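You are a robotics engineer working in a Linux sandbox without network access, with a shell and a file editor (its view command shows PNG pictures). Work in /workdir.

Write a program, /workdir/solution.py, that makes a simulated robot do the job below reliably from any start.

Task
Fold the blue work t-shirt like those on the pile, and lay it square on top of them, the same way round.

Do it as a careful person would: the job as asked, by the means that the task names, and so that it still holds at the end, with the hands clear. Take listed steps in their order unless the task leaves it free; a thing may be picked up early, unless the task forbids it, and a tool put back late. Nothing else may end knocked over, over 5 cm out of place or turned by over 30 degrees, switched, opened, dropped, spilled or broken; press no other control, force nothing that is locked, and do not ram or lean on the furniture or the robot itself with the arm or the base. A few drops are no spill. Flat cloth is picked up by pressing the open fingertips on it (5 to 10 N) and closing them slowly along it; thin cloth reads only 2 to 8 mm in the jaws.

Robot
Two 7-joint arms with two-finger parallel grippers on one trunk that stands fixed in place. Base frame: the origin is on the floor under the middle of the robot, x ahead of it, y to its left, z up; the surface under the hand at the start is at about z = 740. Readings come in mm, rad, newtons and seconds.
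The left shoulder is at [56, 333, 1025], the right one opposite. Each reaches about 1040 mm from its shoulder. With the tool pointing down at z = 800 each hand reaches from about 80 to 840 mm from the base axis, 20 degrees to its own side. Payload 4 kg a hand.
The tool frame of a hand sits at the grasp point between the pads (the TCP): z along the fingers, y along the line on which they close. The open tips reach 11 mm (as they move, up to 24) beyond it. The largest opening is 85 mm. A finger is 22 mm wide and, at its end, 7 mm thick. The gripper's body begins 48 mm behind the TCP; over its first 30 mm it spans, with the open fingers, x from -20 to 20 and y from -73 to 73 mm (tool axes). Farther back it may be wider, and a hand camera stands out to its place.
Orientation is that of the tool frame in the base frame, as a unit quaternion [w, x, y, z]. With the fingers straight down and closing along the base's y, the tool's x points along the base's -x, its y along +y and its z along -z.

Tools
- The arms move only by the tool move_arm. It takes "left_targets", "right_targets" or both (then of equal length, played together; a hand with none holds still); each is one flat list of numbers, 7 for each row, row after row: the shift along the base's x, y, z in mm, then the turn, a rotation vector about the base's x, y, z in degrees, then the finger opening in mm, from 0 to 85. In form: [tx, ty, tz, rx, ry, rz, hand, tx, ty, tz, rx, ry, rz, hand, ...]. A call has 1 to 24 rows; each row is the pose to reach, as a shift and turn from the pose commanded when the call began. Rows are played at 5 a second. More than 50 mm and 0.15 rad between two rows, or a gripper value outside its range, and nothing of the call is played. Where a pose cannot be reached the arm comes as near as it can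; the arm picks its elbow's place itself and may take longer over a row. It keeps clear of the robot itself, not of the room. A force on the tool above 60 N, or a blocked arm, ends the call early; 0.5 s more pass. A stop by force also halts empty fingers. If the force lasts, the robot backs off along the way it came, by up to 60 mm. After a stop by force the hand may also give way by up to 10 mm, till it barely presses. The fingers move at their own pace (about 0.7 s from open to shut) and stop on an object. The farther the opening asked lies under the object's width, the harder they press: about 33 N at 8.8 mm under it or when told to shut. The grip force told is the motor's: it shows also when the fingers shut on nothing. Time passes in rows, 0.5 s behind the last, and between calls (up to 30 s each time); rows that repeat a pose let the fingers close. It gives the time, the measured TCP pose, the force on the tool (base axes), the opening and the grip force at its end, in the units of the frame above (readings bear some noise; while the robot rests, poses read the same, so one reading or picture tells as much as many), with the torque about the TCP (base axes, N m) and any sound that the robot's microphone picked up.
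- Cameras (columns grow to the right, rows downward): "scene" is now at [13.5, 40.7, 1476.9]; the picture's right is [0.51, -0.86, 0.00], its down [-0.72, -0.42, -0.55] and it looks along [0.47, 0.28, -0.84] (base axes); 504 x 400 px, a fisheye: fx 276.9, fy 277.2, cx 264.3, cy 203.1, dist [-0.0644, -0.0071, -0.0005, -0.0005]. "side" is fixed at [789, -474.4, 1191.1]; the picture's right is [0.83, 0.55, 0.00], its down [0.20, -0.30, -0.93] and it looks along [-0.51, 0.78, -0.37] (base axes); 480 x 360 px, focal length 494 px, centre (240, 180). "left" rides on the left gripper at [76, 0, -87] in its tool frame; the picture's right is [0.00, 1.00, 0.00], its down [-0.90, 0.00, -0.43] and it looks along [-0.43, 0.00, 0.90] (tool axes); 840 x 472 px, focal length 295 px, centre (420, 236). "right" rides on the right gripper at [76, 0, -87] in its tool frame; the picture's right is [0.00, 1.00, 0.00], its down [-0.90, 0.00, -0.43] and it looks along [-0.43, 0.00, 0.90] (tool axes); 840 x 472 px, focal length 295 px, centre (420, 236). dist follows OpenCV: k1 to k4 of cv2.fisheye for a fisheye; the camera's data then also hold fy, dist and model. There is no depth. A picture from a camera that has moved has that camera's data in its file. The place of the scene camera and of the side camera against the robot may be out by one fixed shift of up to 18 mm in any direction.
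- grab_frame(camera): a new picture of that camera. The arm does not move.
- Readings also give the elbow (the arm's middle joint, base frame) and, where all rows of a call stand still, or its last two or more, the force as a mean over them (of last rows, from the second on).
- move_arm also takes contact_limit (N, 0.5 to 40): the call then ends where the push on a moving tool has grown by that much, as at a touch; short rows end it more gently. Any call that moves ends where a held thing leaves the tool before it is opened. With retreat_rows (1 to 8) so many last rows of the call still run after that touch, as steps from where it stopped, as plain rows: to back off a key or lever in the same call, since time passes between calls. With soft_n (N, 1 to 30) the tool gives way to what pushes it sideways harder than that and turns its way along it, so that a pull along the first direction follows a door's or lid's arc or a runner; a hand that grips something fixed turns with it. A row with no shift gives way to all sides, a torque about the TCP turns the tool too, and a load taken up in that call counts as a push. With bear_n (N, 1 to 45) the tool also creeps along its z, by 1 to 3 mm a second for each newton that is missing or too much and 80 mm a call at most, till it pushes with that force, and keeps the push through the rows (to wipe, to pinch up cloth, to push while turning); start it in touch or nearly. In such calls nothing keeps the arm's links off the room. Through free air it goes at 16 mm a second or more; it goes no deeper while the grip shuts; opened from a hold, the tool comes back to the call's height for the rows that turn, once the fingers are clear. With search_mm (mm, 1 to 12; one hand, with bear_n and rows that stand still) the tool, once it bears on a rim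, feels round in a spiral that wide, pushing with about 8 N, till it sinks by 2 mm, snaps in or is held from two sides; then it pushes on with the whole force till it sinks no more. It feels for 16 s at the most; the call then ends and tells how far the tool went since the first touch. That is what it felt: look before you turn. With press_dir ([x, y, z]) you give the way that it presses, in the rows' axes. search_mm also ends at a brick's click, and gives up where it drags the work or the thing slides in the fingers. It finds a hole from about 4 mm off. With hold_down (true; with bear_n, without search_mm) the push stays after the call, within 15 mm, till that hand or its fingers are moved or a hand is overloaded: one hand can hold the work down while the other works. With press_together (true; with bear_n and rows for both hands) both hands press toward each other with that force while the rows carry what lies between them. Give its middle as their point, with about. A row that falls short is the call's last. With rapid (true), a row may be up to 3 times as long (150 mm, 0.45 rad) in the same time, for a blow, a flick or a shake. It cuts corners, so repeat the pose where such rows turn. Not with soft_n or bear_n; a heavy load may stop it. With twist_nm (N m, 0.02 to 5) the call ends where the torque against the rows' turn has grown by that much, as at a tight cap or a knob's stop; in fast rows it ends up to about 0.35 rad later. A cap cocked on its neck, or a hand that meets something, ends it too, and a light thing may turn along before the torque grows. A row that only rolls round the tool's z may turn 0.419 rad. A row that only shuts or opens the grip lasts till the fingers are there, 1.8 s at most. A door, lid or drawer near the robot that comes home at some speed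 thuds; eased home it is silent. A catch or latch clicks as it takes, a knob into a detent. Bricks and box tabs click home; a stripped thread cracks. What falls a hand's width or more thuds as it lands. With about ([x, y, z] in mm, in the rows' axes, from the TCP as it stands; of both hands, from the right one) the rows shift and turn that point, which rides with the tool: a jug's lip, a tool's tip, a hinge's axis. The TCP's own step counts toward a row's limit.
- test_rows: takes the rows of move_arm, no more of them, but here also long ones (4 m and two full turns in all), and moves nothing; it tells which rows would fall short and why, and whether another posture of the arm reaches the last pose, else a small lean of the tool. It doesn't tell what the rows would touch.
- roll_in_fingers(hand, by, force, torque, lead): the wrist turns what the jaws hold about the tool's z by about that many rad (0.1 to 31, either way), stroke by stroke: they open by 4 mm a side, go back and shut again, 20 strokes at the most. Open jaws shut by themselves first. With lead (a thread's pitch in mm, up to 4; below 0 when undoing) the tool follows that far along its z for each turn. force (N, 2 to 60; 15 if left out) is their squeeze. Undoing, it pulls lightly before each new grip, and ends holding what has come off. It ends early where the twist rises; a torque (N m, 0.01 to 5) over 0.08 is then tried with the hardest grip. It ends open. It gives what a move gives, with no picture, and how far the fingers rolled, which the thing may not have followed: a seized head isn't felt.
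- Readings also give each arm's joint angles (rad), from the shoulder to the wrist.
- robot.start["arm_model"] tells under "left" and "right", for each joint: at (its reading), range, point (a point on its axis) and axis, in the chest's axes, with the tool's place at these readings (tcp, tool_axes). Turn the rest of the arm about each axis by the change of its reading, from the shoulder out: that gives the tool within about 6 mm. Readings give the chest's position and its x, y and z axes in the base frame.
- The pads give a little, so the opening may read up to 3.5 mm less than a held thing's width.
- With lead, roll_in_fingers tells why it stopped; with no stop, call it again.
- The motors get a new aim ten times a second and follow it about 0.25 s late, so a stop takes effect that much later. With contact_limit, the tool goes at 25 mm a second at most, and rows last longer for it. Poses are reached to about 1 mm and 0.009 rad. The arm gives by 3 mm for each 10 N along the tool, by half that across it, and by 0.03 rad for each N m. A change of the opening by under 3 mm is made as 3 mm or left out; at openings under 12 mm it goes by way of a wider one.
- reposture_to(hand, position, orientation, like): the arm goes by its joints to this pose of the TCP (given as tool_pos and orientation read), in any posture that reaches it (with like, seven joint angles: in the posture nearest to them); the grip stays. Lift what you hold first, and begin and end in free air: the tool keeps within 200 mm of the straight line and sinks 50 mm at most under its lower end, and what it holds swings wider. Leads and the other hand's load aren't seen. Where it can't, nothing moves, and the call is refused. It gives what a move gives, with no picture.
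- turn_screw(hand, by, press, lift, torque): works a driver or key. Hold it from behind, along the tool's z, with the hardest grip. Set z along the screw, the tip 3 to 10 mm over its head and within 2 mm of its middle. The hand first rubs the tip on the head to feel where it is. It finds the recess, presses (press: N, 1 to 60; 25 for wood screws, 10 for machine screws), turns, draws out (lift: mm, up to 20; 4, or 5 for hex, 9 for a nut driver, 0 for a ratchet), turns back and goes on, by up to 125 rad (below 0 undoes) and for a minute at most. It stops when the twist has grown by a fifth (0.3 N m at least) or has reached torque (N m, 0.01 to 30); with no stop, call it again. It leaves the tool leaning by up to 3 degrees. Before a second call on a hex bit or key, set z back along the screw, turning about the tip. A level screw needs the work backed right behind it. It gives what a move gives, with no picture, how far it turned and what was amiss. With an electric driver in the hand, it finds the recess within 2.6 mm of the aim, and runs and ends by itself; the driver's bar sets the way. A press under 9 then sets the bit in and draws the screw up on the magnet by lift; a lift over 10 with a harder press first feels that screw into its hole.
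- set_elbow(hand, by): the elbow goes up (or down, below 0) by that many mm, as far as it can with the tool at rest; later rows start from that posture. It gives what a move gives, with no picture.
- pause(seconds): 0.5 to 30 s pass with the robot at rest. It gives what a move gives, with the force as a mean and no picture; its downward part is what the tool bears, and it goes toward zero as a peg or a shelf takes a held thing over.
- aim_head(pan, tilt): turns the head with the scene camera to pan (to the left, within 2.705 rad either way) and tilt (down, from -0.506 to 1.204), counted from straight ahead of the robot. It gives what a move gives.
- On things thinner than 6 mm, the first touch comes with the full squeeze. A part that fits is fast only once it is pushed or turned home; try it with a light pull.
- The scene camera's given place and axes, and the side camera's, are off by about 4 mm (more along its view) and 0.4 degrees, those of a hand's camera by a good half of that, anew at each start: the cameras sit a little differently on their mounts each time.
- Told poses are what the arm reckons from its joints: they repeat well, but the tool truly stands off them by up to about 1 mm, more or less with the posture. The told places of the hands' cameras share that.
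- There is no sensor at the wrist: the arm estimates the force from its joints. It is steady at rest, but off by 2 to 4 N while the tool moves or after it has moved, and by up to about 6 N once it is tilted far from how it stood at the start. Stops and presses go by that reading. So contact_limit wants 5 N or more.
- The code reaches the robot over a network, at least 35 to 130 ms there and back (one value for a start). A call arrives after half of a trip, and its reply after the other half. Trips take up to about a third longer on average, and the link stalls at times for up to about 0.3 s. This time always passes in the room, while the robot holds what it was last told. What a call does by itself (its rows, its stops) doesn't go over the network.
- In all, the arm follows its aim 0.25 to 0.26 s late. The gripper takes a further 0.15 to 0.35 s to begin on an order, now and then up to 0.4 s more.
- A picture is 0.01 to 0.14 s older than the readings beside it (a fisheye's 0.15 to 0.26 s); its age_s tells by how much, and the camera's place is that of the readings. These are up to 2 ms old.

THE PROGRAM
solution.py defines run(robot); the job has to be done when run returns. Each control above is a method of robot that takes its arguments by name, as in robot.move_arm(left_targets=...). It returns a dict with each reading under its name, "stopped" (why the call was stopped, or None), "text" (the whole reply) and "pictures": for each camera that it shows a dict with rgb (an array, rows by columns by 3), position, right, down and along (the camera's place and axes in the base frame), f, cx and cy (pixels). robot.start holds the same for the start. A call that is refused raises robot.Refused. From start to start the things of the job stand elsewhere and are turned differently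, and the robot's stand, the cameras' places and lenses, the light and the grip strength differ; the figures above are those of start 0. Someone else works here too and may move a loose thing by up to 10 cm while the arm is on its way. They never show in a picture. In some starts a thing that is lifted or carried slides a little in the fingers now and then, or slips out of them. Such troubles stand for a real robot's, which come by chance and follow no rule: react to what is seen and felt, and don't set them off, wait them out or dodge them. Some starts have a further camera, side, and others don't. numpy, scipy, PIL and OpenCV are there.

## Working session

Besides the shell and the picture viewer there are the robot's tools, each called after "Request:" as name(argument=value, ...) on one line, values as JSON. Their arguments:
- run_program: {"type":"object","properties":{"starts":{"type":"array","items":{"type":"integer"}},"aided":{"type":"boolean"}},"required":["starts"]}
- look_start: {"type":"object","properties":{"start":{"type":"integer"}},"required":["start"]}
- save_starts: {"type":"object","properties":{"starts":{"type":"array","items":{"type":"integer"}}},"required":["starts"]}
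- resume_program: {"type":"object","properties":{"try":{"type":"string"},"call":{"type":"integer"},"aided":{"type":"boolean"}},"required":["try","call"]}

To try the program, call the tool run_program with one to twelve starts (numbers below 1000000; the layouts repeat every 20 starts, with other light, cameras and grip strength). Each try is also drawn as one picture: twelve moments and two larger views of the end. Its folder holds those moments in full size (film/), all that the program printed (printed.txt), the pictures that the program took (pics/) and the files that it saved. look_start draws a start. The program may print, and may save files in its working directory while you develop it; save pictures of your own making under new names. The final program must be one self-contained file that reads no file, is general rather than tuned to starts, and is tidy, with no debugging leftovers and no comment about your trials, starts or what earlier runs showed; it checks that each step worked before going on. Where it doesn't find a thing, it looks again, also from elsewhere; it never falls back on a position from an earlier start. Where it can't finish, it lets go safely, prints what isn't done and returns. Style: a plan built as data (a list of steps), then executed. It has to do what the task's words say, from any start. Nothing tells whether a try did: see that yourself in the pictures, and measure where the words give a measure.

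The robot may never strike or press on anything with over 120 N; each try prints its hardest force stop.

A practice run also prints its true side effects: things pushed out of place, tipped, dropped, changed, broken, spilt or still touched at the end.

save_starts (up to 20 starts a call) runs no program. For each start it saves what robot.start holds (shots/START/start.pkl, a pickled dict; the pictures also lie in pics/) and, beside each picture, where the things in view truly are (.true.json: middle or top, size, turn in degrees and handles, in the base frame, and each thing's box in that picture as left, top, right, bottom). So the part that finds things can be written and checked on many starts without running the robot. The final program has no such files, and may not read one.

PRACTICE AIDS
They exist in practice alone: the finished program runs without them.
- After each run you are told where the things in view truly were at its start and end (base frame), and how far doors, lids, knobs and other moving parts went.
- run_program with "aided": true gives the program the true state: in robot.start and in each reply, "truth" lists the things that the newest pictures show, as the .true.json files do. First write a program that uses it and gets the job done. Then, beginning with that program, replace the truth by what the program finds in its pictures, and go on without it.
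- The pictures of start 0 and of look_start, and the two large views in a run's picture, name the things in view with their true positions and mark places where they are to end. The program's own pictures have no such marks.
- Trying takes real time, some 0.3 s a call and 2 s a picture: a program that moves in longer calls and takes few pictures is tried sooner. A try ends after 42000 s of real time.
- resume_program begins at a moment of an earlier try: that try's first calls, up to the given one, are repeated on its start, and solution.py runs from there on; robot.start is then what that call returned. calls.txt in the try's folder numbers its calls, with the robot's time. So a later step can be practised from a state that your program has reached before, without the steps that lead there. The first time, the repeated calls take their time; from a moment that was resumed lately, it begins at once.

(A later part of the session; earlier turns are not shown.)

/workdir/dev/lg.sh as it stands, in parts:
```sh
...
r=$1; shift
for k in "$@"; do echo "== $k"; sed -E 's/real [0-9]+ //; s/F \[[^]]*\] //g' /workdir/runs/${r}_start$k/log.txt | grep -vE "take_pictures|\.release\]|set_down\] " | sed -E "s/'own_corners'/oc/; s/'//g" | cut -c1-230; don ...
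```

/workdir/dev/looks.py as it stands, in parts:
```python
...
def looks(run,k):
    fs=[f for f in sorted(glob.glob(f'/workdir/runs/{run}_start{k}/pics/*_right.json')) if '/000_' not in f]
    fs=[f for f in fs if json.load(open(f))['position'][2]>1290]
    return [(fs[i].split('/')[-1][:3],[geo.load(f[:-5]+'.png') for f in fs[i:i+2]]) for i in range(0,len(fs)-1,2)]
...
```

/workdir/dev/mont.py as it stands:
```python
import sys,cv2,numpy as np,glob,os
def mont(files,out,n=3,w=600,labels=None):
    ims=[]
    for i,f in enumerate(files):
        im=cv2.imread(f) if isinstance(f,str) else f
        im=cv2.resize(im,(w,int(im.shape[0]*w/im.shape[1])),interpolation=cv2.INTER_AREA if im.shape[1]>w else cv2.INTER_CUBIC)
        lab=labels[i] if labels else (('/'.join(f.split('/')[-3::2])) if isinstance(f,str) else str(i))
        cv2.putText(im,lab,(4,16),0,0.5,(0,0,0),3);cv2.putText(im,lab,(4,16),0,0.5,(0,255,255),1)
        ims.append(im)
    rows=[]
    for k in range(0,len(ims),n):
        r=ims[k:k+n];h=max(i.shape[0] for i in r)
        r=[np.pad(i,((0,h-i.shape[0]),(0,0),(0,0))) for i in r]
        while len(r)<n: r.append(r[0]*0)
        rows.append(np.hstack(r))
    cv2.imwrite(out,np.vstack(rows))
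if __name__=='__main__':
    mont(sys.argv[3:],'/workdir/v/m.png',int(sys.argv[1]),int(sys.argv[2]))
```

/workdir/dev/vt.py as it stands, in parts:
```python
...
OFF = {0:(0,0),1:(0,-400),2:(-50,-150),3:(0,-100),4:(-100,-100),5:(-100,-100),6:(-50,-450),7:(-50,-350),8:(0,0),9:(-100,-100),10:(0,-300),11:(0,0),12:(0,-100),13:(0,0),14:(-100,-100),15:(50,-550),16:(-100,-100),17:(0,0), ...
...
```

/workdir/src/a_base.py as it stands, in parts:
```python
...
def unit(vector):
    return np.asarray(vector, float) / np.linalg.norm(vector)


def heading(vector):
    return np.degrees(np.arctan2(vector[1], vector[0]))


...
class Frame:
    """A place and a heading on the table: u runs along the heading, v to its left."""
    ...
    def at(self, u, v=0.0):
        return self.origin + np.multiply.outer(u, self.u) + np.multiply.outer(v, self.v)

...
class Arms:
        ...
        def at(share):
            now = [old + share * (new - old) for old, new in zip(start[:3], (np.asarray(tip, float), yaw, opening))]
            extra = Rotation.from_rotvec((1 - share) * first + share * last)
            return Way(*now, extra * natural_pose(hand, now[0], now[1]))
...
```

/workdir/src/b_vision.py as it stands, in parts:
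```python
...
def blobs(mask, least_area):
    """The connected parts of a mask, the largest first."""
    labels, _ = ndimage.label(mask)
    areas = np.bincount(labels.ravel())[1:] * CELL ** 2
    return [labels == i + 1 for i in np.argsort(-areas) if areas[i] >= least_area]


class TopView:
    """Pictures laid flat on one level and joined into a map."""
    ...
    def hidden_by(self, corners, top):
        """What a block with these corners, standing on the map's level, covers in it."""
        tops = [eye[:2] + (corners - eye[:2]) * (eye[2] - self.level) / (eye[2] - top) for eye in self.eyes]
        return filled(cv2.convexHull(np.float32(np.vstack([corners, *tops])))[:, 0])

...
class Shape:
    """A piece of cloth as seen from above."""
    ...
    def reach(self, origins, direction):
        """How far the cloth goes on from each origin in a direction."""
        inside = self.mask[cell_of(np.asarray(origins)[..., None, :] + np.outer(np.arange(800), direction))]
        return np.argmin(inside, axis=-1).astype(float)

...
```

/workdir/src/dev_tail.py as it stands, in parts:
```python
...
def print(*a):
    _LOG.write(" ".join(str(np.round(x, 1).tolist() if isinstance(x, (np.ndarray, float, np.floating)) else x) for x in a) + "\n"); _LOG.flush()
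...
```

View /workdir/v/m.png

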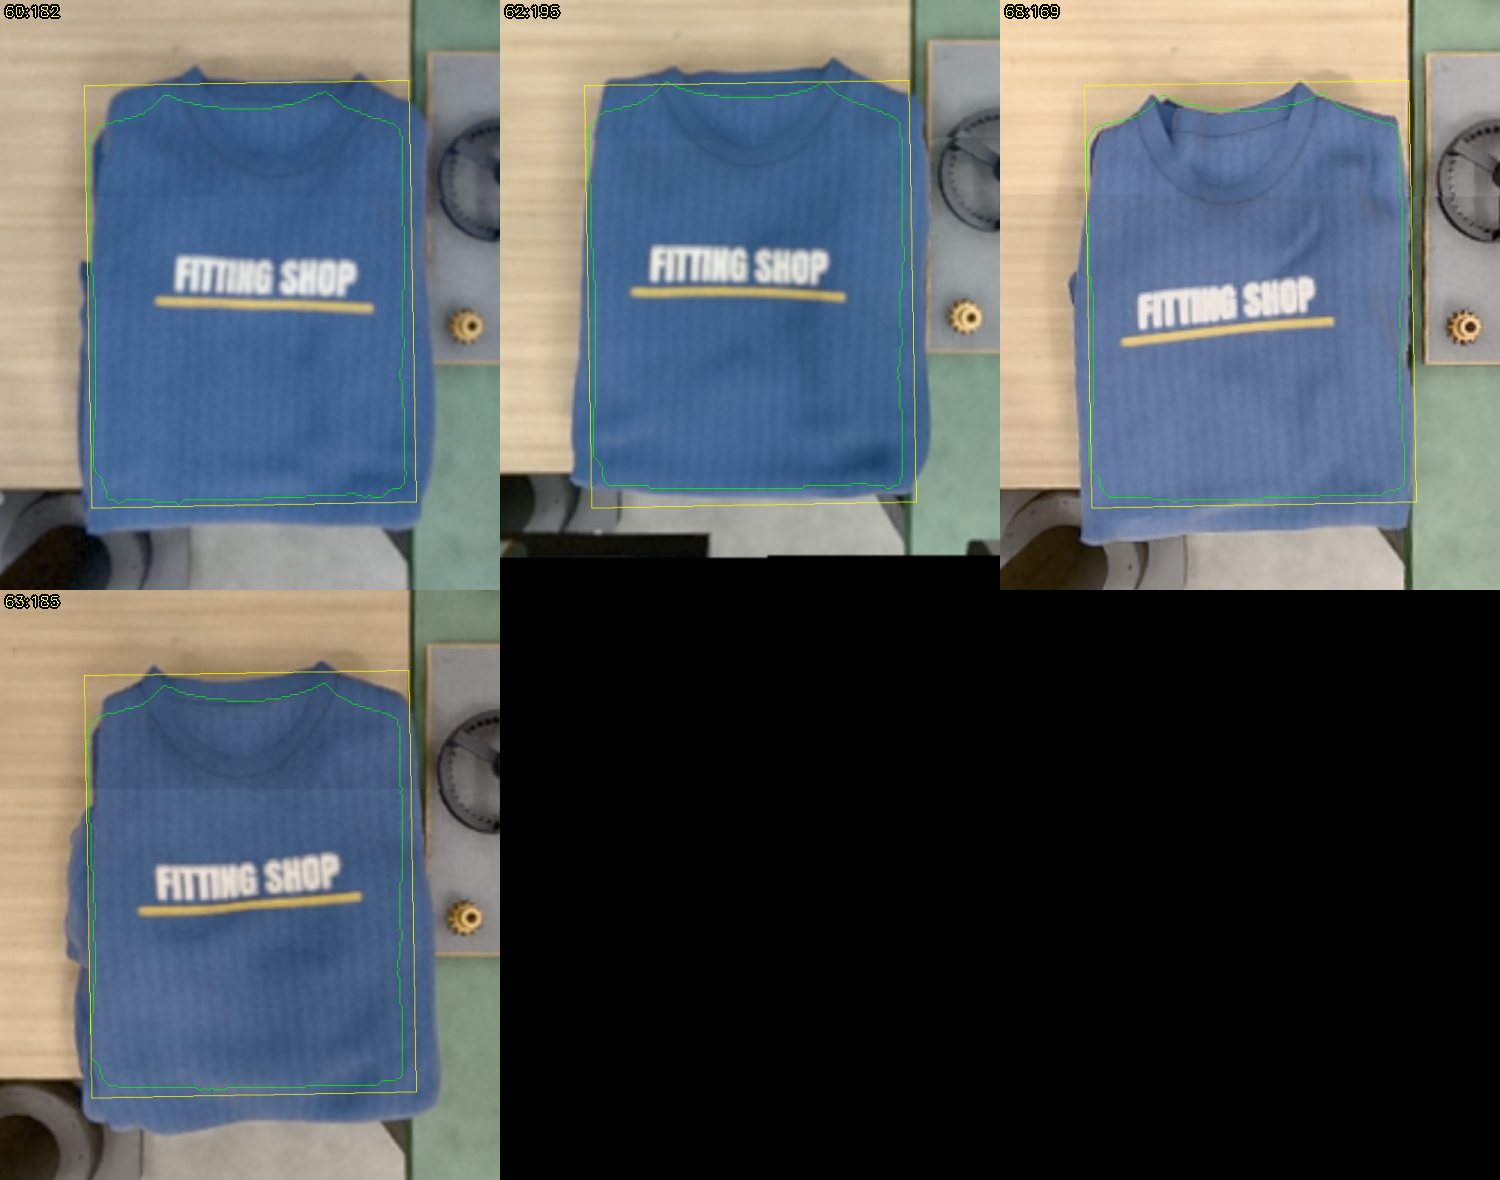

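```bash
cd /workdir && ls runs/023_start60/pics/*scene.png runs/023_start64/pics/*scene.png; python3 dev/mont.py 4 480 runs/023_start60/pics/0[5-6]*scene.png runs/023_start64/pics/0[5-6]*scene.png runs/023_start65/pics/0[5-6]*scene.png runs/023_start68/pics/0[5-6]*scene.png runs/023_start6[0458]/pics/[12]*scene.png
cat > dev/prof.py <<'X'
# usage: prof.py RUN start:from:to ...  edge profiles (left/right) of the strip in its own frame
exec(open('/workdir/dev/looks.py').read().split("if __name__")[0])
import re
run=sys.argv[1]; U=np.arange(-60,-661,-50.)
print(' '*14,' '.join(f'{u:4.0f}' for u in U))
for a in sys.argv[2:]:
    k,i,j=map(int,a.split(':')); dx,dy=OFF[k%20]; L=looks(run,k)
    tr=[eval(re.search(r'\{.*\}',l)[0]) for l in open(f'/workdir/runs/{run}_start{k}/log.txt') if ' truth' in l]
    t=tr[i]; c=np.array(t['own_corners'])[:,:2]; hem=c[:2].mean(0); neck=np.array(t['neck'][:2]); f=Frame(neck+22*unit(neck-hem),heading(neck-hem))
    for name,P in L[i:j]:
        v=TopView(P,745); cor=rect=np.array([[295,-495],[295,-203],[680,-203],[680,-495]],float)+[dx,dy]
        s=Shape(blobs(v.cloth&~v.hidden_by(cor,779),15000)[0])
        for side in (1,-1): print(f'{k}:{name} {"L" if side>0 else "R"}     ',' '.join(f'{e:4.0f}' for e in s.reach(f.at(U),side*f.v)), ' hem',np.round(-300-s.reach(f.at(-300,np.array([-100,0,100.])),-f.u)) if side>0 else '')
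X
python3 dev/prof.py 023 60:5:9 62:5:9 63:5:9 65:5:9 68:5:8
```

```text
runs/023_start60/pics/000_scene.png
runs/023_start60/pics/060_scene.png
runs/023_start60/pics/062_scene.png
runs/023_start60/pics/177_scene.png
runs/023_start64/pics/000_scene.png
runs/023_start64/pics/060_scene.png
runs/023_start64/pics/062_scene.png
runs/023_start64/pics/208_scene.png
                -60 -110 -160 -210 -260 -310 -360 -410 -460 -510 -560 -610 -660
60:070 L       207  281  279  275  283  235  237  237  237  235  231  229  227  hem [-668. -670. -670.]
60:070 R       205  277  275  275  257  229  233  237  241  239  235  231  231  hem 
60:090 L       125  129  133  133  139  153  165  175  189  199  207  217    0  hem [-656. -660. -654.]
60:090 R       149  147  145  147  149  151  171  189  209  221  233  243    0  hem 
60:109 L       125  129  133  135  141  143  141  137  135  131  121  111    0  hem [-648. -656. -662.]
60:109 R       149  147  145  147  151  155  155  157  161  161  157  151    0  hem 
60:123 L       127  131  135  135  133  125  129  133  133  129  121  113    0  hem [-648. -656. -660.]
60:123 R       147  147  145  147  151  155  155  157  159  161  157  151    0  hem 
62:070 L       218  279  284  280  281  235  234  234  231  228  222  217    0  hem [-659. -648. -644.]
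62:070 R       188  264  273  276  270  229  231  234  237  233  228  224    0  hem 
62:090 L       150  151  153  164  163  171  180  188  199  208  216  229    0  hem [-651. -644. -638.]
62:090 R       124  130  135  140  144  147  155  160  165  181  198  216    0  hem 
62:109 L       150  151  155  164  163  161  156  153  149  138  132  127    0  hem [-655. -644. -638.]
62:109 R       124  132  135  140  146  145  145  138  133  129  114  114    0  hem 
62:122 L       152  151  148  138  149  155  154  153  149  138  134  131    0  hem [-655. -642. -634.]
62:122 R       124  132  135  140  146  145  147  138  133  131  114  114    0  hem 
63:069 L       226  286  287  279  239  236  234  232  233  229  226  226   15  hem [-661. -661. -658.]
63:069 R       194  250  250  245  215  218  224  225  223  219  208  204    1  hem 
63:089 L       147  142  134  136  149  157  172  182  190  197  203  210    0  hem [-655. -652. -644.]
63:089 R       144  135  151  163  152  162  172  187  199  211  212  218    0  hem 
63:108 L       147  142  136  140  147  157  160  158  146  135  127  115    0  hem [-651. -648. -638.]
63:108 R       142  133  151  161  146  152  155  161  161  158  148  119    0  hem 
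63:126 L       149  144  144  144  147  143  131  134  140  137  129  117    0  hem [-643. -644. -636.]
63:126 R       148  139  153  153  156  132  125  109  130  150  138  123    0  hem 
65:070 L       168  259  277  268  261  230  229  231  230  229  226  226  229  hem [-670. -673. -669.]
65:070 R       175  272  283  280  268  215  220  224  229  228  223  215  230  hem 
65:090 L       138  149  140  135  145  154  165  174  182  189  196  203   68  hem [-668. -665. -658.]
65:090 R       141  140  142  145  150  157  161  168  173  188  207  219  220  hem 
65:109 L       135  149  142  137  145  148  149  148  150  149  146  143    8  hem [-662. -661. -657.]
65:109 R       141  140  144  147  152  155  155  152  149  140  130  121  115  hem 
65:122 L       135  149  142  137  145  148  149  148  150  149  146  143    0  hem [-658. -659. -657.]
65:122 R       143  146  146  143  140  132  125  138  141  140  134  125    0  hem 
68:070 L       223  300  297  284  271  247  246  245  242  239  236  230  229  hem [-663. -667. -667.]
68:070 R       184  276  279  266  229  224  229  235  230  227  224  217  141  hem 
68:090 L       154  159  156  155  158  171  184  193  202  209  221  234    0  hem [-655. -659. -655.]
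68:090 R       116  125  124  129  129  134  159  182  201  219  230  239    0  hem 
68:109 L       154  159  156  157  154  161  160  161  153  142  135  124    0  hem [-647. -655. -661.]
68:109 R       116  125  124  129  129  132  135  138  117  118  117  122    0  hem 
```

View /workdir/v/m.png

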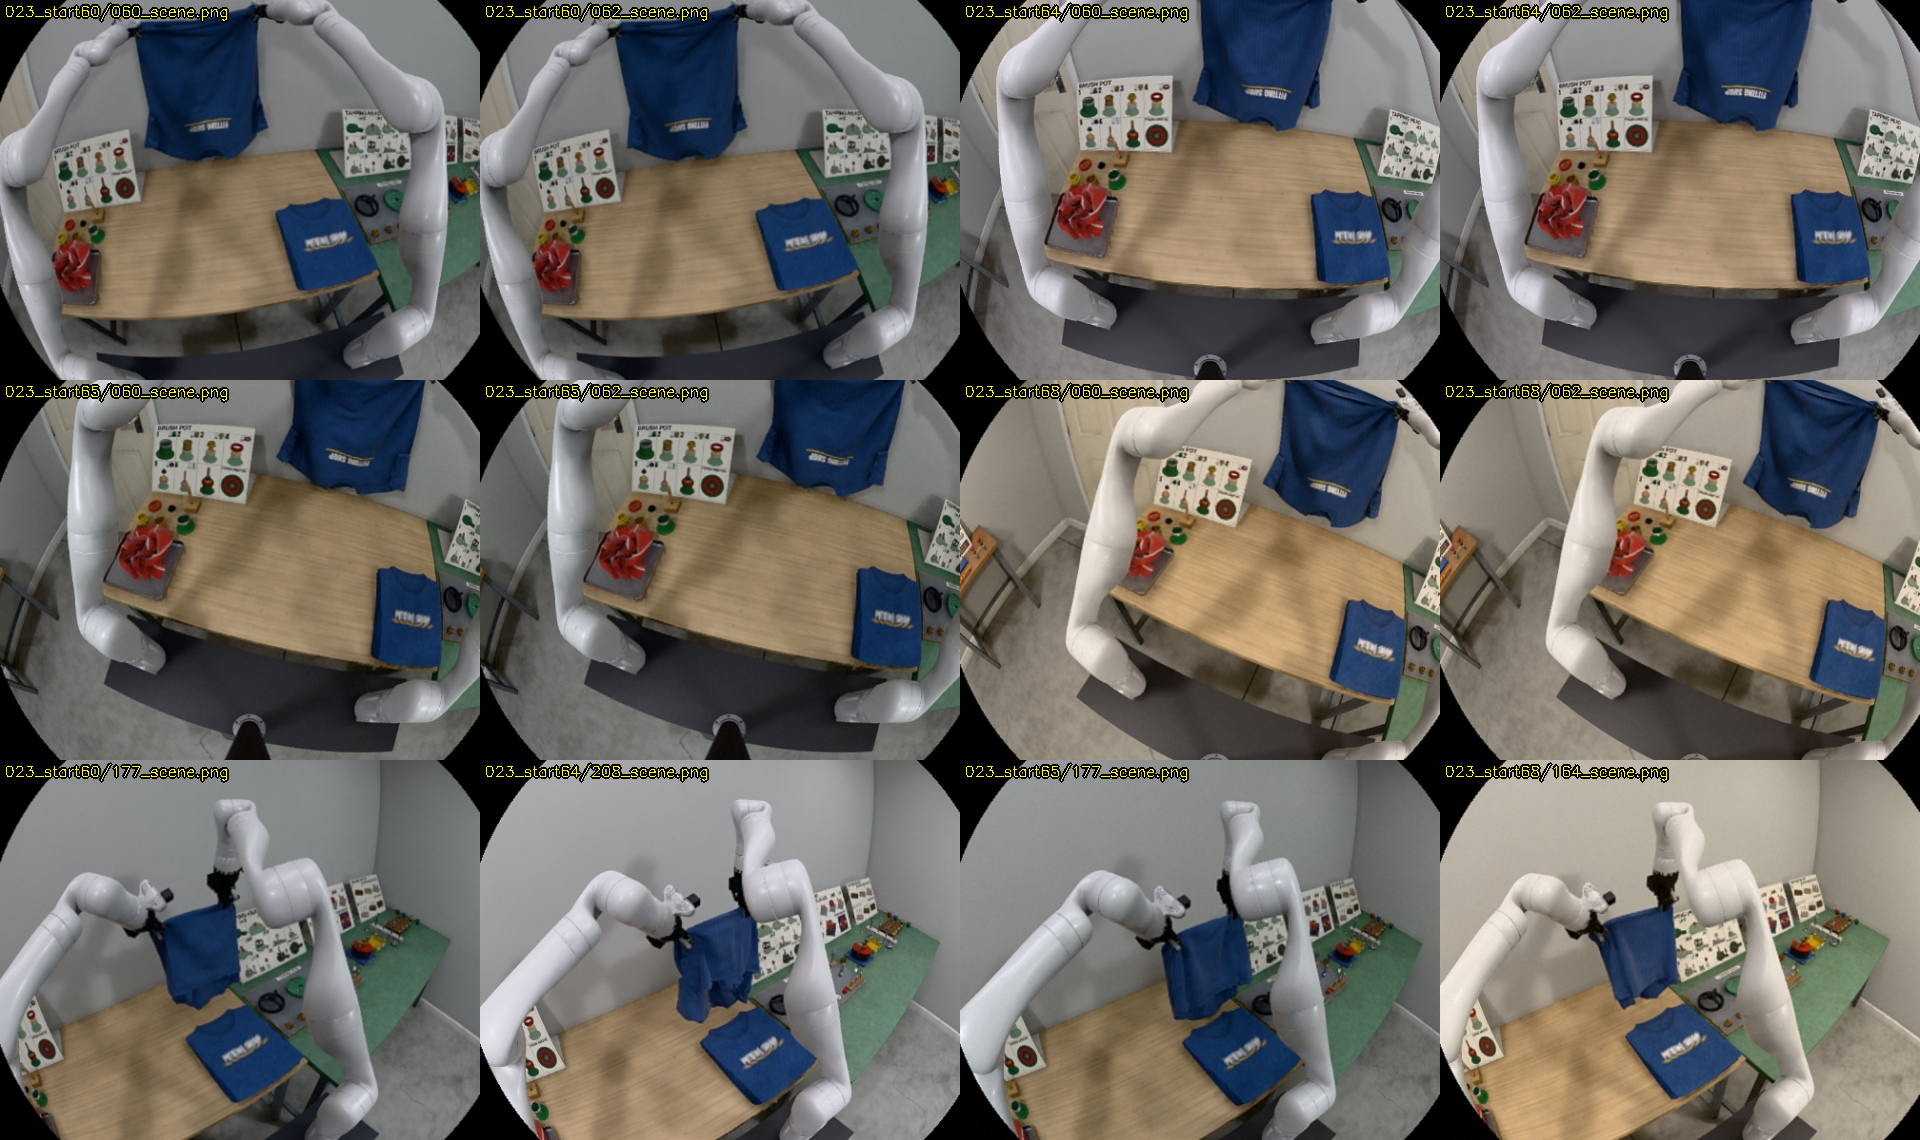

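```bash
cd /workdir && for k in 60 62 63 64 65 68; do echo == $k; grep -E "fold_in_half|take_fold\]|carry\]|^pack" runs/023_start$k/log.txt | grep -v lay_face | sed -E 's/real [0-9]+ //; s/F \[[^]]*\] //g' | cut -c1-170; done; ls runs | tr '\n' ' '
```

```text
== 60
106 [fold_in_half.pinch] t 241.1  | l [347, 137, 746] lean 0 w 3.6 g 26.3 | r [345, -75, 746] lean 1 w 7.5 g 3.0
107 [run.fold_in_half] t 242.6  | l [245, 144, 756] lean 5 w 3.6 g 26.5 | r [245, -69, 756] lean 0 w 3.6 g 22.9
108 [fold_in_half.fold_over] t 247.7  | l [765, 107, 767] lean 7 w 3.6 g 26.9 | r [737, -104, 768] lean 3 w 3.6 g 23.4
pack [463.4, 56.5] -175.4 395.0 282.0
143 [lay_on_pile.take_fold] t 311.0  | l [635, 168, 751] lean 10 w 8.1 g 24.0 | r [637, -28, 752] lean 10 w 8.1 g 23.8
144 [lay_on_pile.carry] t 316.6  | l [678, -242, 1188] lean 50 w 6.9 g 20.7 | r [684, -449, 1187] lean 22 w 7.5 g 21.5
145 [lay_on_pile.carry] t 318.8  | l [689, -242, 1178] lean 50 w 6.9 g 21.4 | r [694, -449, 1176] lean 22 w 7.5 g 21.8
147 [lay_on_pile.carry] t 323.1  | l [295, -252, 793] lean 0 w 6.9 g 21.8 | r [300, -459, 791] lean 1 w 8.1 g 23.1
== 62
118 [fold_in_half.pinch] t 249.7  | l [328, 2, 747] lean 1 w 5.9 g 2.8 | r [299, -196, 747] lean 1 w 8.1 g 4.9
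119 [run.fold_in_half] t 252.2  | l [256, 5, 753] lean 0 w 3.3 g 24.3 | r [229, -191, 754] lean 13 w 4.1 g 23.2
120 [fold_in_half.fold_over] t 257.6  | l [765, -28, 765] lean 17 w 3.3 g 24.0 | r [769, -225, 767] lean 4 w 4.1 g 23.4
pack [426.3, -92.9] -177.3 377.0 294.0
155 [lay_on_pile.take_fold] t 320.3  | l [584, 14, 752] lean 10 w 8.9 g 19.0 | r [584, -185, 749] lean 11 w 8.1 g 18.7
156 [lay_on_pile.carry] t 326.5  | l [632, -395, 1168] lean 62 w 8.1 g 16.2 | r [634, -602, 1171] lean 20 w 7.0 g 16.9
157 [lay_on_pile.carry] t 328.6  | l [642, -396, 1159] lean 62 w 8.1 g 16.8 | r [644, -602, 1160] lean 20 w 7.0 g 16.6
159 [lay_on_pile.carry] t 332.8  | l [270, -399, 796] lean 11 w 8.9 g 18.0 | r [269, -605, 792] lean 1 w 8.1 g 19.3
== 63
109 [fold_in_half.pinch] t 229.9  | l [362, 40, 747] lean 0 w 8.5 g 5.9 | r [331, -151, 748] lean 0 w 6.5 g 7.5
110 [run.fold_in_half] t 231.8  | l [260, 51, 756] lean 1 w 2.9 g 28.6 | r [230, -140, 754] lean 6 w 3.2 g 45.1
111 [fold_in_half.fold_over] t 237.5  | l [751, -9, 768] lean 13 w 2.9 g 27.9 | r [735, -200, 767] lean 1 w 3.2 g 45.5
pack [466.0, -42.2] -175.0 394.0 295.0
146 [lay_on_pile.take_fold] t 299.4  | l [660, 72, 750] lean 0 w 7.6 g 34.4 | r [664, -122, 748] lean 1 w 5.9 g 28.7
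147 [lay_on_pile.carry] t 304.8  | l [679, -343, 1184] lean 62 w 7.2 g 32.0 | r [682, -550, 1182] lean 25 w 4.9 g 44.9
148 [lay_on_pile.carry] t 306.9  | l [689, -343, 1173] lean 62 w 7.2 g 32.4 | r [692, -551, 1172] lean 25 w 4.9 g 44.5
150 [lay_on_pile.carry] t 310.9  | l [293, -349, 790] lean 5 w 7.2 g 32.4 | r [299, -557, 788] lean 1 w 4.9 g 44.9
== 64
134 [fold_in_half.pinch] t 278.5  | l [274, 32, 746] lean 1 w 3.6 g 25.7 | r [259, -181, 749] lean 5 w 7.6 g 7.4 J [0.7, 0.5, -0.1, 2.4, 0.3, 0.3, -2.9]
135 [run.fold_in_half] t 280.6  | l [241, 42, 750] lean 0 w 3.2 g 25.0 | r [231, -175, 754] lean 11 w 3.2 g 39.5
136 [fold_in_half.fold_over] t 286.0  | l [753, -100, 764] lean 21 w 3.2 g 24.7 | r [656, -292, 765] lean 0 w 3.2 g 38.9
pack [350.0, -40.3] -174.3 378.0 316.0
171 [lay_on_pile.take_fold] t 350.0  | l [480, 70, 749] lean 6 w 8.4 g 38.3 | r [512, -124, 751] lean 6 w 10.4 g 38.4
172 [lay_on_pile.carry] t 355.4  | l [564, -336, 1172] lean 47 w 8.0 g 36.8 | r [573, -543, 1171] lean 9 w 9.2 g 34.9
173 [lay_on_pile.carry] t 356.8  | l [575, -336, 1160] lean 47 w 8.0 g 37.3 | r [583, -542, 1161] lean 8 w 9.2 g 34.8
175 [lay_on_pile.carry] t 360.8  | l [199, -349, 792] lean 1 w 8.0 g 37.0 | r [206, -555, 792] lean 2 w 9.7 g 35.3
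== 65
106 [fold_in_half.pinch] t 214.5  | l [253, 57, 745] lean 0 w 3.2 g 28.6 | r [233, -156, 749] lean 7 w 8.8 g 6.5
107 [run.fold_in_half] t 216.8  | l [249, 60, 751] lean 0 w 3.2 g 28.0 | r [228, -156, 753] lean 9 w 4.0 g 31.4
108 [fold_in_half.fold_over] t 222.3  | l [779, -1, 763] lean 17 w 2.8 g 27.6 | r [750, -217, 766] lean 1 w 4.0 g 31.4
pack [369.8, -60.1] -175.0 366.0 293.0
143 [lay_on_pile.take_fold] t 283.4  | l [516, 51, 753] lean 12 w 7.5 g 20.5 | r [528, -147, 749] lean 12 w 6.8 g 22.7
144 [lay_on_pile.carry] t 289.6  | l [558, -347, 1160] lean 47 w 6.0 g 14.6 | r [564, -550, 1161] lean 7 w 6.5 g 21.3
145 [lay_on_pile.carry] t 291.7  | l [568, -346, 1150] lean 47 w 6.0 g 14.9 | r [574, -550, 1150] lean 6 w 6.5 g 21.1
147 [lay_on_pile.carry] t 295.5  | l [204, -358, 794] lean 2 w 4.5 g 39.0 | r [208, -562, 791] lean 1 w 6.5 g 21.1
== 68
94 [fold_in_half.pinch] t 203.8  | l [344, 148, 746] lean 0 w 6.7 g 7.8 | r [340, -43, 746] lean 0 w 7.2 g 4.8
95 [run.fold_in_half] t 205.2  | l [242, 156, 759] lean 7 w 4.9 g 2.5 | r [237, -38, 758] lean 0 w 6.4 g 3.1
96 [fold_in_half.fold_over] t 210.7  | l [790, 118, 771] lean 11 w 5.2 g 3.4 | r [769, -75, 769] lean 10 w 6.4 g 3.9
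pack [467.4, 52.8] -172.2 384.0 284.0
131 [lay_on_pile.take_fold] t 273.1  | l [592, 169, 751] lean 12 w 9.6 g 27.8 | r [607, -27, 753] lean 13 w 9.3 g 25.5
132 [lay_on_pile.carry] t 278.5  | l [671, -244, 1176] lean 48 w 9.3 g 26.3 | r [679, -446, 1177] lean 19 w 8.7 g 24.0
133 [lay_on_pile.carry] t 279.9  | l [682, -243, 1166] lean 48 w 9.3 g 26.1 | r [689, -447, 1168] lean 20 w 8.7 g 24.5
135 [lay_on_pile.carry] t 283.9  | l [303, -251, 796] lean 1 w 10.4 g 27.1 | r [307, -456, 793] lean 1 w 8.7 g 24.0
002_start0 003_start0 003_start12 003_start17 003_start3 004_start0 004_start11 004_start12 004_start13 004_start17 004_start3 004_start4 004_start8 005_start0 005_start11 005_start12 005_start13 005_start17 005_start8 006_start0 006_start11 006_start12 006_start13 006_start17 006_start8 007_start0 007_start10 007_start11 007_start12 007_start13 007_start17 007_start2 007_start3 007_start4 007_start5 007_start8 007_start9 008_start12 009_start4 010_start4 011_start4 012_start4 013_start10 013_start15 013_start6 014_start0 014_start10 014_start12 014_start13 014_start4 014_start6 015_start4 016_start0 016_start1 016_start10 016_start11 016_start2 016_start3 016_start4 016_start5 016_start6 016_start7 016_start8 016_start9 017_start21 017_start22 017_start25 017_start27 017_start28 017_start29 017_start31 017_start35 017_start36 017_start37 017_start38 017_start39 018_start40 018_start41 018_start42 018_start44 018_start52 018_start59 020_start60 020_start62 020_start63 020_start64 020_start65 020_start68 021_start42 022_start44 023_start60 023_start62 023_start63 023_start64 023_start65 023_start68 
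```

```bash
cd /workdir && for d in runs/01[5-9]* runs/02*; do echo "$d $(grep -c . $d/log.txt) $(grep -E 'lies_open|truth' $d/log.txt | grep -E '\} 0\.[89]|\} 1\.0' | head -1 | cut -c12-200)"; done
```

```text
runs/015_start4 28 
runs/016_start0 17 
runs/016_start1 17 
runs/016_start10 17 
runs/016_start11 17 
runs/016_start2 17 
runs/016_start3 17 
runs/016_start4 17 
runs/016_start5 17 
runs/016_start6 17 
runs/016_start7 17 
runs/016_start8 17 
runs/016_start9 17 
runs/017_start21 8 
runs/017_start22 8 
runs/017_start25 8 
runs/017_start27 8 
runs/017_start28 8 
runs/017_start29 8 
runs/017_start31 8 
runs/017_start35 8 
runs/017_start36 8 
runs/017_start37 8 
runs/017_start38 8 
runs/017_start39 8 
runs/018_start40 73 
runs/018_start41 111 
runs/018_start42 156 
runs/018_start44 208 
runs/018_start52 62 
runs/018_start59 62 
runs/020_start60 115 
runs/020_start62 126 
runs/020_start63 99 
runs/020_start64 137 
runs/020_start65 143 
runs/020_start68 155 
runs/021_start42  
runs/022_start44  
runs/023_start60 134 {'centre': [663, 22, 746], 'top_z': 771, 'own_corners': [[298, -172, 743], [321, 280, 745], [856, 231, 741], [825, -206, 741]], 'neck': [958, 2, 742]} 0.9 pic 56
runs/023_start62 144 {'centre': [615, -127, 745], 'top_z': 766, 'own_corners': [[246, -319, 741], [304, 110, 743], [792, 85, 741], [769, -346, 741]], 'neck': [916, -138, 742]} 0.9 pic 56
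runs/023_start63 137 {'centre': [657, -87, 746], 'top_z': 771, 'own_corners': [[292, -271, 742], [328, 176, 754], [843, 132, 745], [783, -279, 741]], 'neck': [943, -119, 742]} 0.8 pic 55
runs/023_start64 156 {'centre': [563, -88, 746], 'top_z': 772, 'own_corners': [[193, -280, 754], [234, 180, 754], [762, 133, 741], [714, -309, 741]], 'neck': [828, -109, 742]} 0.9 pic 56
runs/023_start65 133 {'centre': [564, -92, 746], 'top_z': 782, 'own_corners': [[199, -288, 745], [232, 177, 745], [725, 143, 741], [694, -334, 748]], 'neck': [859, -117, 745]} 0.9 pic 56
runs/023_start68 124 {'centre': [658, 21, 745], 'top_z': 767, 'own_corners': [[291, -168, 750], [319, 281, 744], [862, 250, 749], [805, -226, 741]], 'neck': [950, -10, 742]} 0.9 pic 56grep: runs/021_start42/log.txt: No such file or directory
grep: runs/021_start42/log.txt: No such file or directory
grep: runs/022_start44/log.txt: No such file or directory
grep: runs/022_start44/log.txt: No such file or directory
```

```bash
cd /workdir && grep -H -E "slipped|left the tool|leaves|trouble" runs/0*/log.txt | cut -c1-220; echo; for d in runs/018_start4[01] runs/018_start5[29]; do echo "== $d"; sed -E 's/real [0-9]+ //; s/F \[[^]]*\] //g' $d/log.txt | tail -14 | cut -c1-250; done
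```

```text
runs/007_start0/log.txt:[lift] real 959 t 54.0 stopped in row 20 (left hand): the held thing left the tool; the commanded  | l [834, 214, 1375] F [-0.3, -0.1, -1.5] w 0.0 g 20.2 | r [833, -203, 1374] F [-0.1, -0.4, 0.6] 
runs/007_start0/log.txt:[hemfold] real 1728 t 109.9 stopped in row 2 (right hand): the held thing left the tool; the commanded  | l [566, -36, 840] F [-0.9, -1.0, -1.1] w 0.0 g 26.7 | r [496, -212, 840] F [-1.0, 1.1, 1.8
runs/007_start2/log.txt:[lift] real 957 t 51.2 stopped in row 4 (right hand): the held thing left the tool; the commanded  | l [360, 189, 904] F [-1.7, -0.3, -0.6] w 2.3 g 25.7 | r [618, -15, 925] F [-1.9, 0.0, -1.2] w 0
runs/007_start9/log.txt:[lay2] real 1267 t 59.4 stopped in row 11 (right hand): the held thing left the tool; the commanded | l [418, 305, 1090] F [-1.7, 1.0, -0.5] w 3.6 g 22.2 | r [422, -174, 1178] F [0.2, -1.8, 1.0] w
runs/007_start9/log.txt:[hemfold] real 2173 t 103.1 stopped in row 15 (left hand): the held thing left the tool; the commanded  | l [303, 29, 795] F [-1.2, 1.4, 5.3] w 0.0 g 18.6 | r [487, -43, 785] F [-1.7, -0.6, 0.6] w
runs/014_start6/log.txt:63 [carry] real 4240 t 169.9 stopped in row 3 (right hand): the held thing left the tool; the commanded  | l [472, -231, 802] F [1.0, -0.7, -1.0] w 5.3 g 42.0 | r [430, -533, 813] F [-1.3, -0.6, 0
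runs/018_start40/log.txt:trouble: the cloth slipped from the left hand
runs/018_start40/log.txt:trouble: the hem does not lie open
runs/018_start41/log.txt:trouble: the collar does not lie open
runs/018_start41/log.txt:trouble: the collar does not lie open
runs/018_start41/log.txt:trouble: the hem does not lie open
runs/018_start44/log.txt:trouble: the collar does not lie open
runs/018_start44/log.txt:trouble: an arm did not get through (60 mm short)
runs/018_start44/log.txt:trouble: an arm did not get through (1008 mm short)
runs/018_start52/log.txt:trouble: the hem does not lie open
runs/018_start52/log.txt:trouble: the hem does not lie open
runs/018_start59/log.txt:trouble: the hem does not lie open
runs/018_start59/log.txt:trouble: the hem does not lie open
runs/020_start60/log.txt:115 [lay_on_pile.carry] real 4062 t 231.3 stopped in row 4 (left hand): the held thing left the tool; the commanded pose i | l [489, 230, 860] lean 0 F [2.3, 0.4, 1.2] w 0.0 g 19.4 | r [446, -11,
runs/020_start60/log.txt:trouble: the cloth slipped from the left hand
runs/020_start62/log.txt:128 [fold_and_carry.carry] real 4353 t 247.6 stopped in row 3 (left hand): the held thing left the tool; the commanded pose i | l [445, 122, 822] lean 0 F [0.2, 0.1, 0.1] w 0.0 g 14.4 | r [383, -
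runs/020_start62/log.txt:trouble: the cloth slipped from the left hand
runs/023_start64/log.txt:trouble: an arm did not get through (74 mm short)
runs/023_start65/log.txt:trouble: an arm did not get through (74 mm short)

== runs/018_start40
65 [lay_face_down.carry] t 148.9  | l [966, 199, 1425] lean 93 w 0.0 g 26.5 | r [932, -198, 1428] lean 85 w 3.3 g 33.6
trouble: the cloth slipped from the left hand
67 [run.let_go] t 154.5  | r [544, 124, 847] lean 0 w 3.3 g 33.3
68 [run.let_go] t 155.3  | r [545, 125, 807] lean 0 w 3.3 g 32.6
69 [run.let_go] t 156.7  | l [966, 199, 1425] lean 93 w 40.0 g 0.1 | r [544, 124, 804] lean 0 w 40.0 g 0.1
70 [run.let_go] t 159.1  | l [694, 199, 1425] lean 56 w 40.0 g 0.1 | r [544, 124, 863] lean 0 w 40.0 g 0.0
step: lay it out face down
71 [see_shirt.take_pictures] t 163.5  | l [390, 607, 1098] lean 0 w 40.0 g 0.0 | r [378, 65, 1204] lean 10 w 84.7 g 0.1
73 [see_shirt.take_pictures] t 164.7  | r [476, 65, 1237] lean 28 w 84.7 g 0.0
     truth {'centre': [551, 137, 774], 'top_z': 857, 'own_corners': [[522, 94, 841], [508, 71, 743], [650, 111, 741], [538, 129, 759]], 'neck': [568, 99, 746]} pic 74
trouble: the hem does not lie open
75 [run.let_go] t 167.1  | l [390, 607, 1098] lean 0 w 40.0 g 0.0 | r [476, 65, 1237] lean 28 w 40.0 g 0.0
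76 [run.let_go] t 168.3  | l [390, 608, 1098] lean 0 w 40.0 g 0.1 | r [476, 64, 1237] lean 19 w 40.0 g 0.0
not done: lay it out face down; fold in the sleeves; stretch it out; fold in the corners of the hem; straighten the sides; fold it in half; turn it on the table; bring the pile within reach; lay the shirt on the pile; put the pile back in its place
== runs/018_start41
109 [see_shirt.take_pictures] t 210.9  | l [389, 608, 1095] lean 1 w 34.3 g 0.1 | r [376, -327, 1200] lean 10 w 85.3 g 0.0
111 [see_shirt.take_pictures] t 212.2  | r [474, -327, 1234] lean 28 w 85.3 g 0.1
     truth {'centre': [538, -266, 748], 'top_z': 786, 'own_corners': [[306, -483, 742], [302, -64, 749], [641, -44, 741], [630, -465, 741]], 'neck': [797, -271, 742]} pic 112
trouble: the collar does not lie open
113 [run.let_go] t 214.7  | l [388, 608, 1096] lean 1 w 40.5 g 0.0 | r [474, -327, 1234] lean 28 w 40.0 g 0.0
114 [run.let_go] t 215.8  | l [388, 607, 1096] lean 1 w 40.5 g 0.1 | r [474, -327, 1233] lean 10 w 40.0 g 0.0
step: lay it out face down
115 [see_shirt.take_pictures] t 217.2  | l [388, 607, 1096] lean 1 w 40.5 g 0.1 | r [376, -327, 1199] lean 10 w 85.3 g 0.0
117 [see_shirt.take_pictures] t 218.5  | r [475, -327, 1234] lean 28 w 85.3 g 0.1
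     truth {'centre': [538, -266, 748], 'top_z': 786, 'own_corners': [[306, -483, 742], [302, -64, 749], [641, -44, 741], [630, -465, 741]], 'neck': [797, -271, 742]} pic 118
trouble: the hem does not lie open
119 [run.let_go] t 220.2  | l [388, 608, 1096] lean 1 w 40.5 g 0.0 | r [474, -328, 1234] lean 28 w 40.5 g 0.1
120 [run.let_go] t 221.4  | l [388, 608, 1096] lean 1 w 40.5 g 0.0 | r [474, -327, 1234] lean 10 w 40.5 g 0.1
not done: lay it out face down; fold in the sleeves; stretch it out; fold in the corners of the hem; straighten the sides; fold it in half; turn it on the table; bring the pile within reach; lay the shirt on the pile; put the pile back in its place
== runs/018_start52
54 [set_down.touch_down] t 106.3 TOUCH | l [376, 221, 744] lean 0 w 40.3 g 0.2
55 [set_down.touch_down] t 108.0 TOUCH | r [404, -189, 743] lean 0 w 40.3 g 0.2
56 [open_by_sleeves.pinch] t 110.3  | l [377, 219, 745] lean 0 w 3.1 g 37.7 | r [405, -188, 744] lean 0 w 2.7 g 37.6
57 [run.open_by_sleeves] t 115.8  | l [617, 285, 977] lean 1 w 3.1 g 38.2 | r [619, -211, 960] lean 1 w 3.1 g 37.3
58 [run.open_by_sleeves] t 117.7  | l [678, 240, 770] lean 0 w 3.1 g 37.3 | r [688, -218, 829] lean 0 w 2.7 g 37.7
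59 [open_by_sleeves.release] t 119.8  | l [677, 241, 767] lean 1 w 40.3 g 0.1 | r [688, -220, 828] lean 0 w 39.9 g 0.0
60 [open_by_sleeves.release] t 120.8  | l [677, 241, 856] lean 1 w 40.3 g 0.0 | r [688, -221, 918] lean 0 w 39.9 g 0.0
61 [see_shirt.take_pictures] t 124.7  | l [389, 606, 1096] lean 1 w 40.3 g 0.2 | r [378, -29, 1202] lean 10 w 85.3 g 0.1
63 [see_shirt.take_pictures] t 125.9  | r [476, -29, 1235] lean 28 w 85.3 g 0.1
     truth {'centre': [513, 75, 752], 'top_z': 790, 'own_corners': [[625, -209, 750], [654, 240, 747], [373, 342, 744], [378, -115, 741]], 'neck': [540, 131, 742]} pic 64
trouble: the hem does not lie open
65 [run.let_go] t 128.2  | l [388, 607, 1098] lean 1 w 40.3 g 0.1 | r [477, -29, 1236] lean 28 w 39.7 g 0.1
66 [run.let_go] t 130.2  | l [388, 607, 1097] lean 1 w 40.3 g 0.0 | r [476, -28, 1235] lean 14 w 39.7 g 0.0
not done: open the shirt by its sleeves; lay it out face down; fold in the sleeves; stretch it out; fold in the corners of the hem; straighten the sides; fold it in half; turn it on the table; bring the pile within reach; lay the shirt on the pile; p
== runs/018_start59
54 [open_by_sleeves.pinch] t 104.0  | l [290, -131, 746] lean 0 w 4.4 g 9.4 | r [294, -523, 744] lean 0 w 3.1 g 33.4
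55 [open_by_sleeves.pinch] t 105.5  | l [290, -131, 746] lean 0 w 12.0 g 0.0
56 [open_by_sleeves.pinch] t 107.1  | l [290, -132, 747] lean 1 w 3.1 g 33.4
57 [run.open_by_sleeves] t 112.5  | l [491, -58, 1009] lean 1 w 3.6 g 33.7 | r [496, -573, 977] lean 1 w 3.1 g 33.4
58 [run.open_by_sleeves] t 114.4  | l [574, -121, 769] lean 0 w 3.1 g 33.6 | r [585, -582, 826] lean 0 w 3.1 g 33.6
59 [open_by_sleeves.release] t 115.8  | l [574, -119, 766] lean 1 w 40.3 g 0.2 | r [585, -583, 826] lean 0 w 40.0 g 0.0
60 [open_by_sleeves.release] t 116.8  | l [574, -120, 856] lean 1 w 40.0 g 0.0 | r [585, -583, 916] lean 0 w 40.0 g 0.1
61 [see_shirt.take_pictures] t 121.9  | l [390, 608, 1097] lean 0 w 40.3 g 0.0 | r [378, -391, 1200] lean 10 w 83.2 g 0.0
63 [see_shirt.take_pictures] t 123.2  | r [476, -391, 1234] lean 28 w 83.2 g 0.2
     truth {'centre': [411, -285, 751], 'top_z': 787, 'own_corners': [[574, -609, 767], [544, -170, 746], [242, -60, 749], [257, -450, 747]], 'neck': [419, -211, 742]} pic 64
trouble: the hem does not lie open
65 [run.let_go] t 125.5  | l [389, 609, 1097] lean 0 w 40.3 g 0.0 | r [476, -391, 1234] lean 28 w 40.0 g 0.1
66 [run.let_go] t 126.6  | l [389, 609, 1097] lean 0 w 40.3 g 0.1 | r [475, -391, 1234] lean 10 w 40.0 g 0.1
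not done: open the shirt by its sleeves; lay it out face down; fold in the sleeves; stretch it out; fold in the corners of the hem; straighten the sides; fold it in half; turn it on the table; bring the pile within reach; lay the shirt on the pile; p
```

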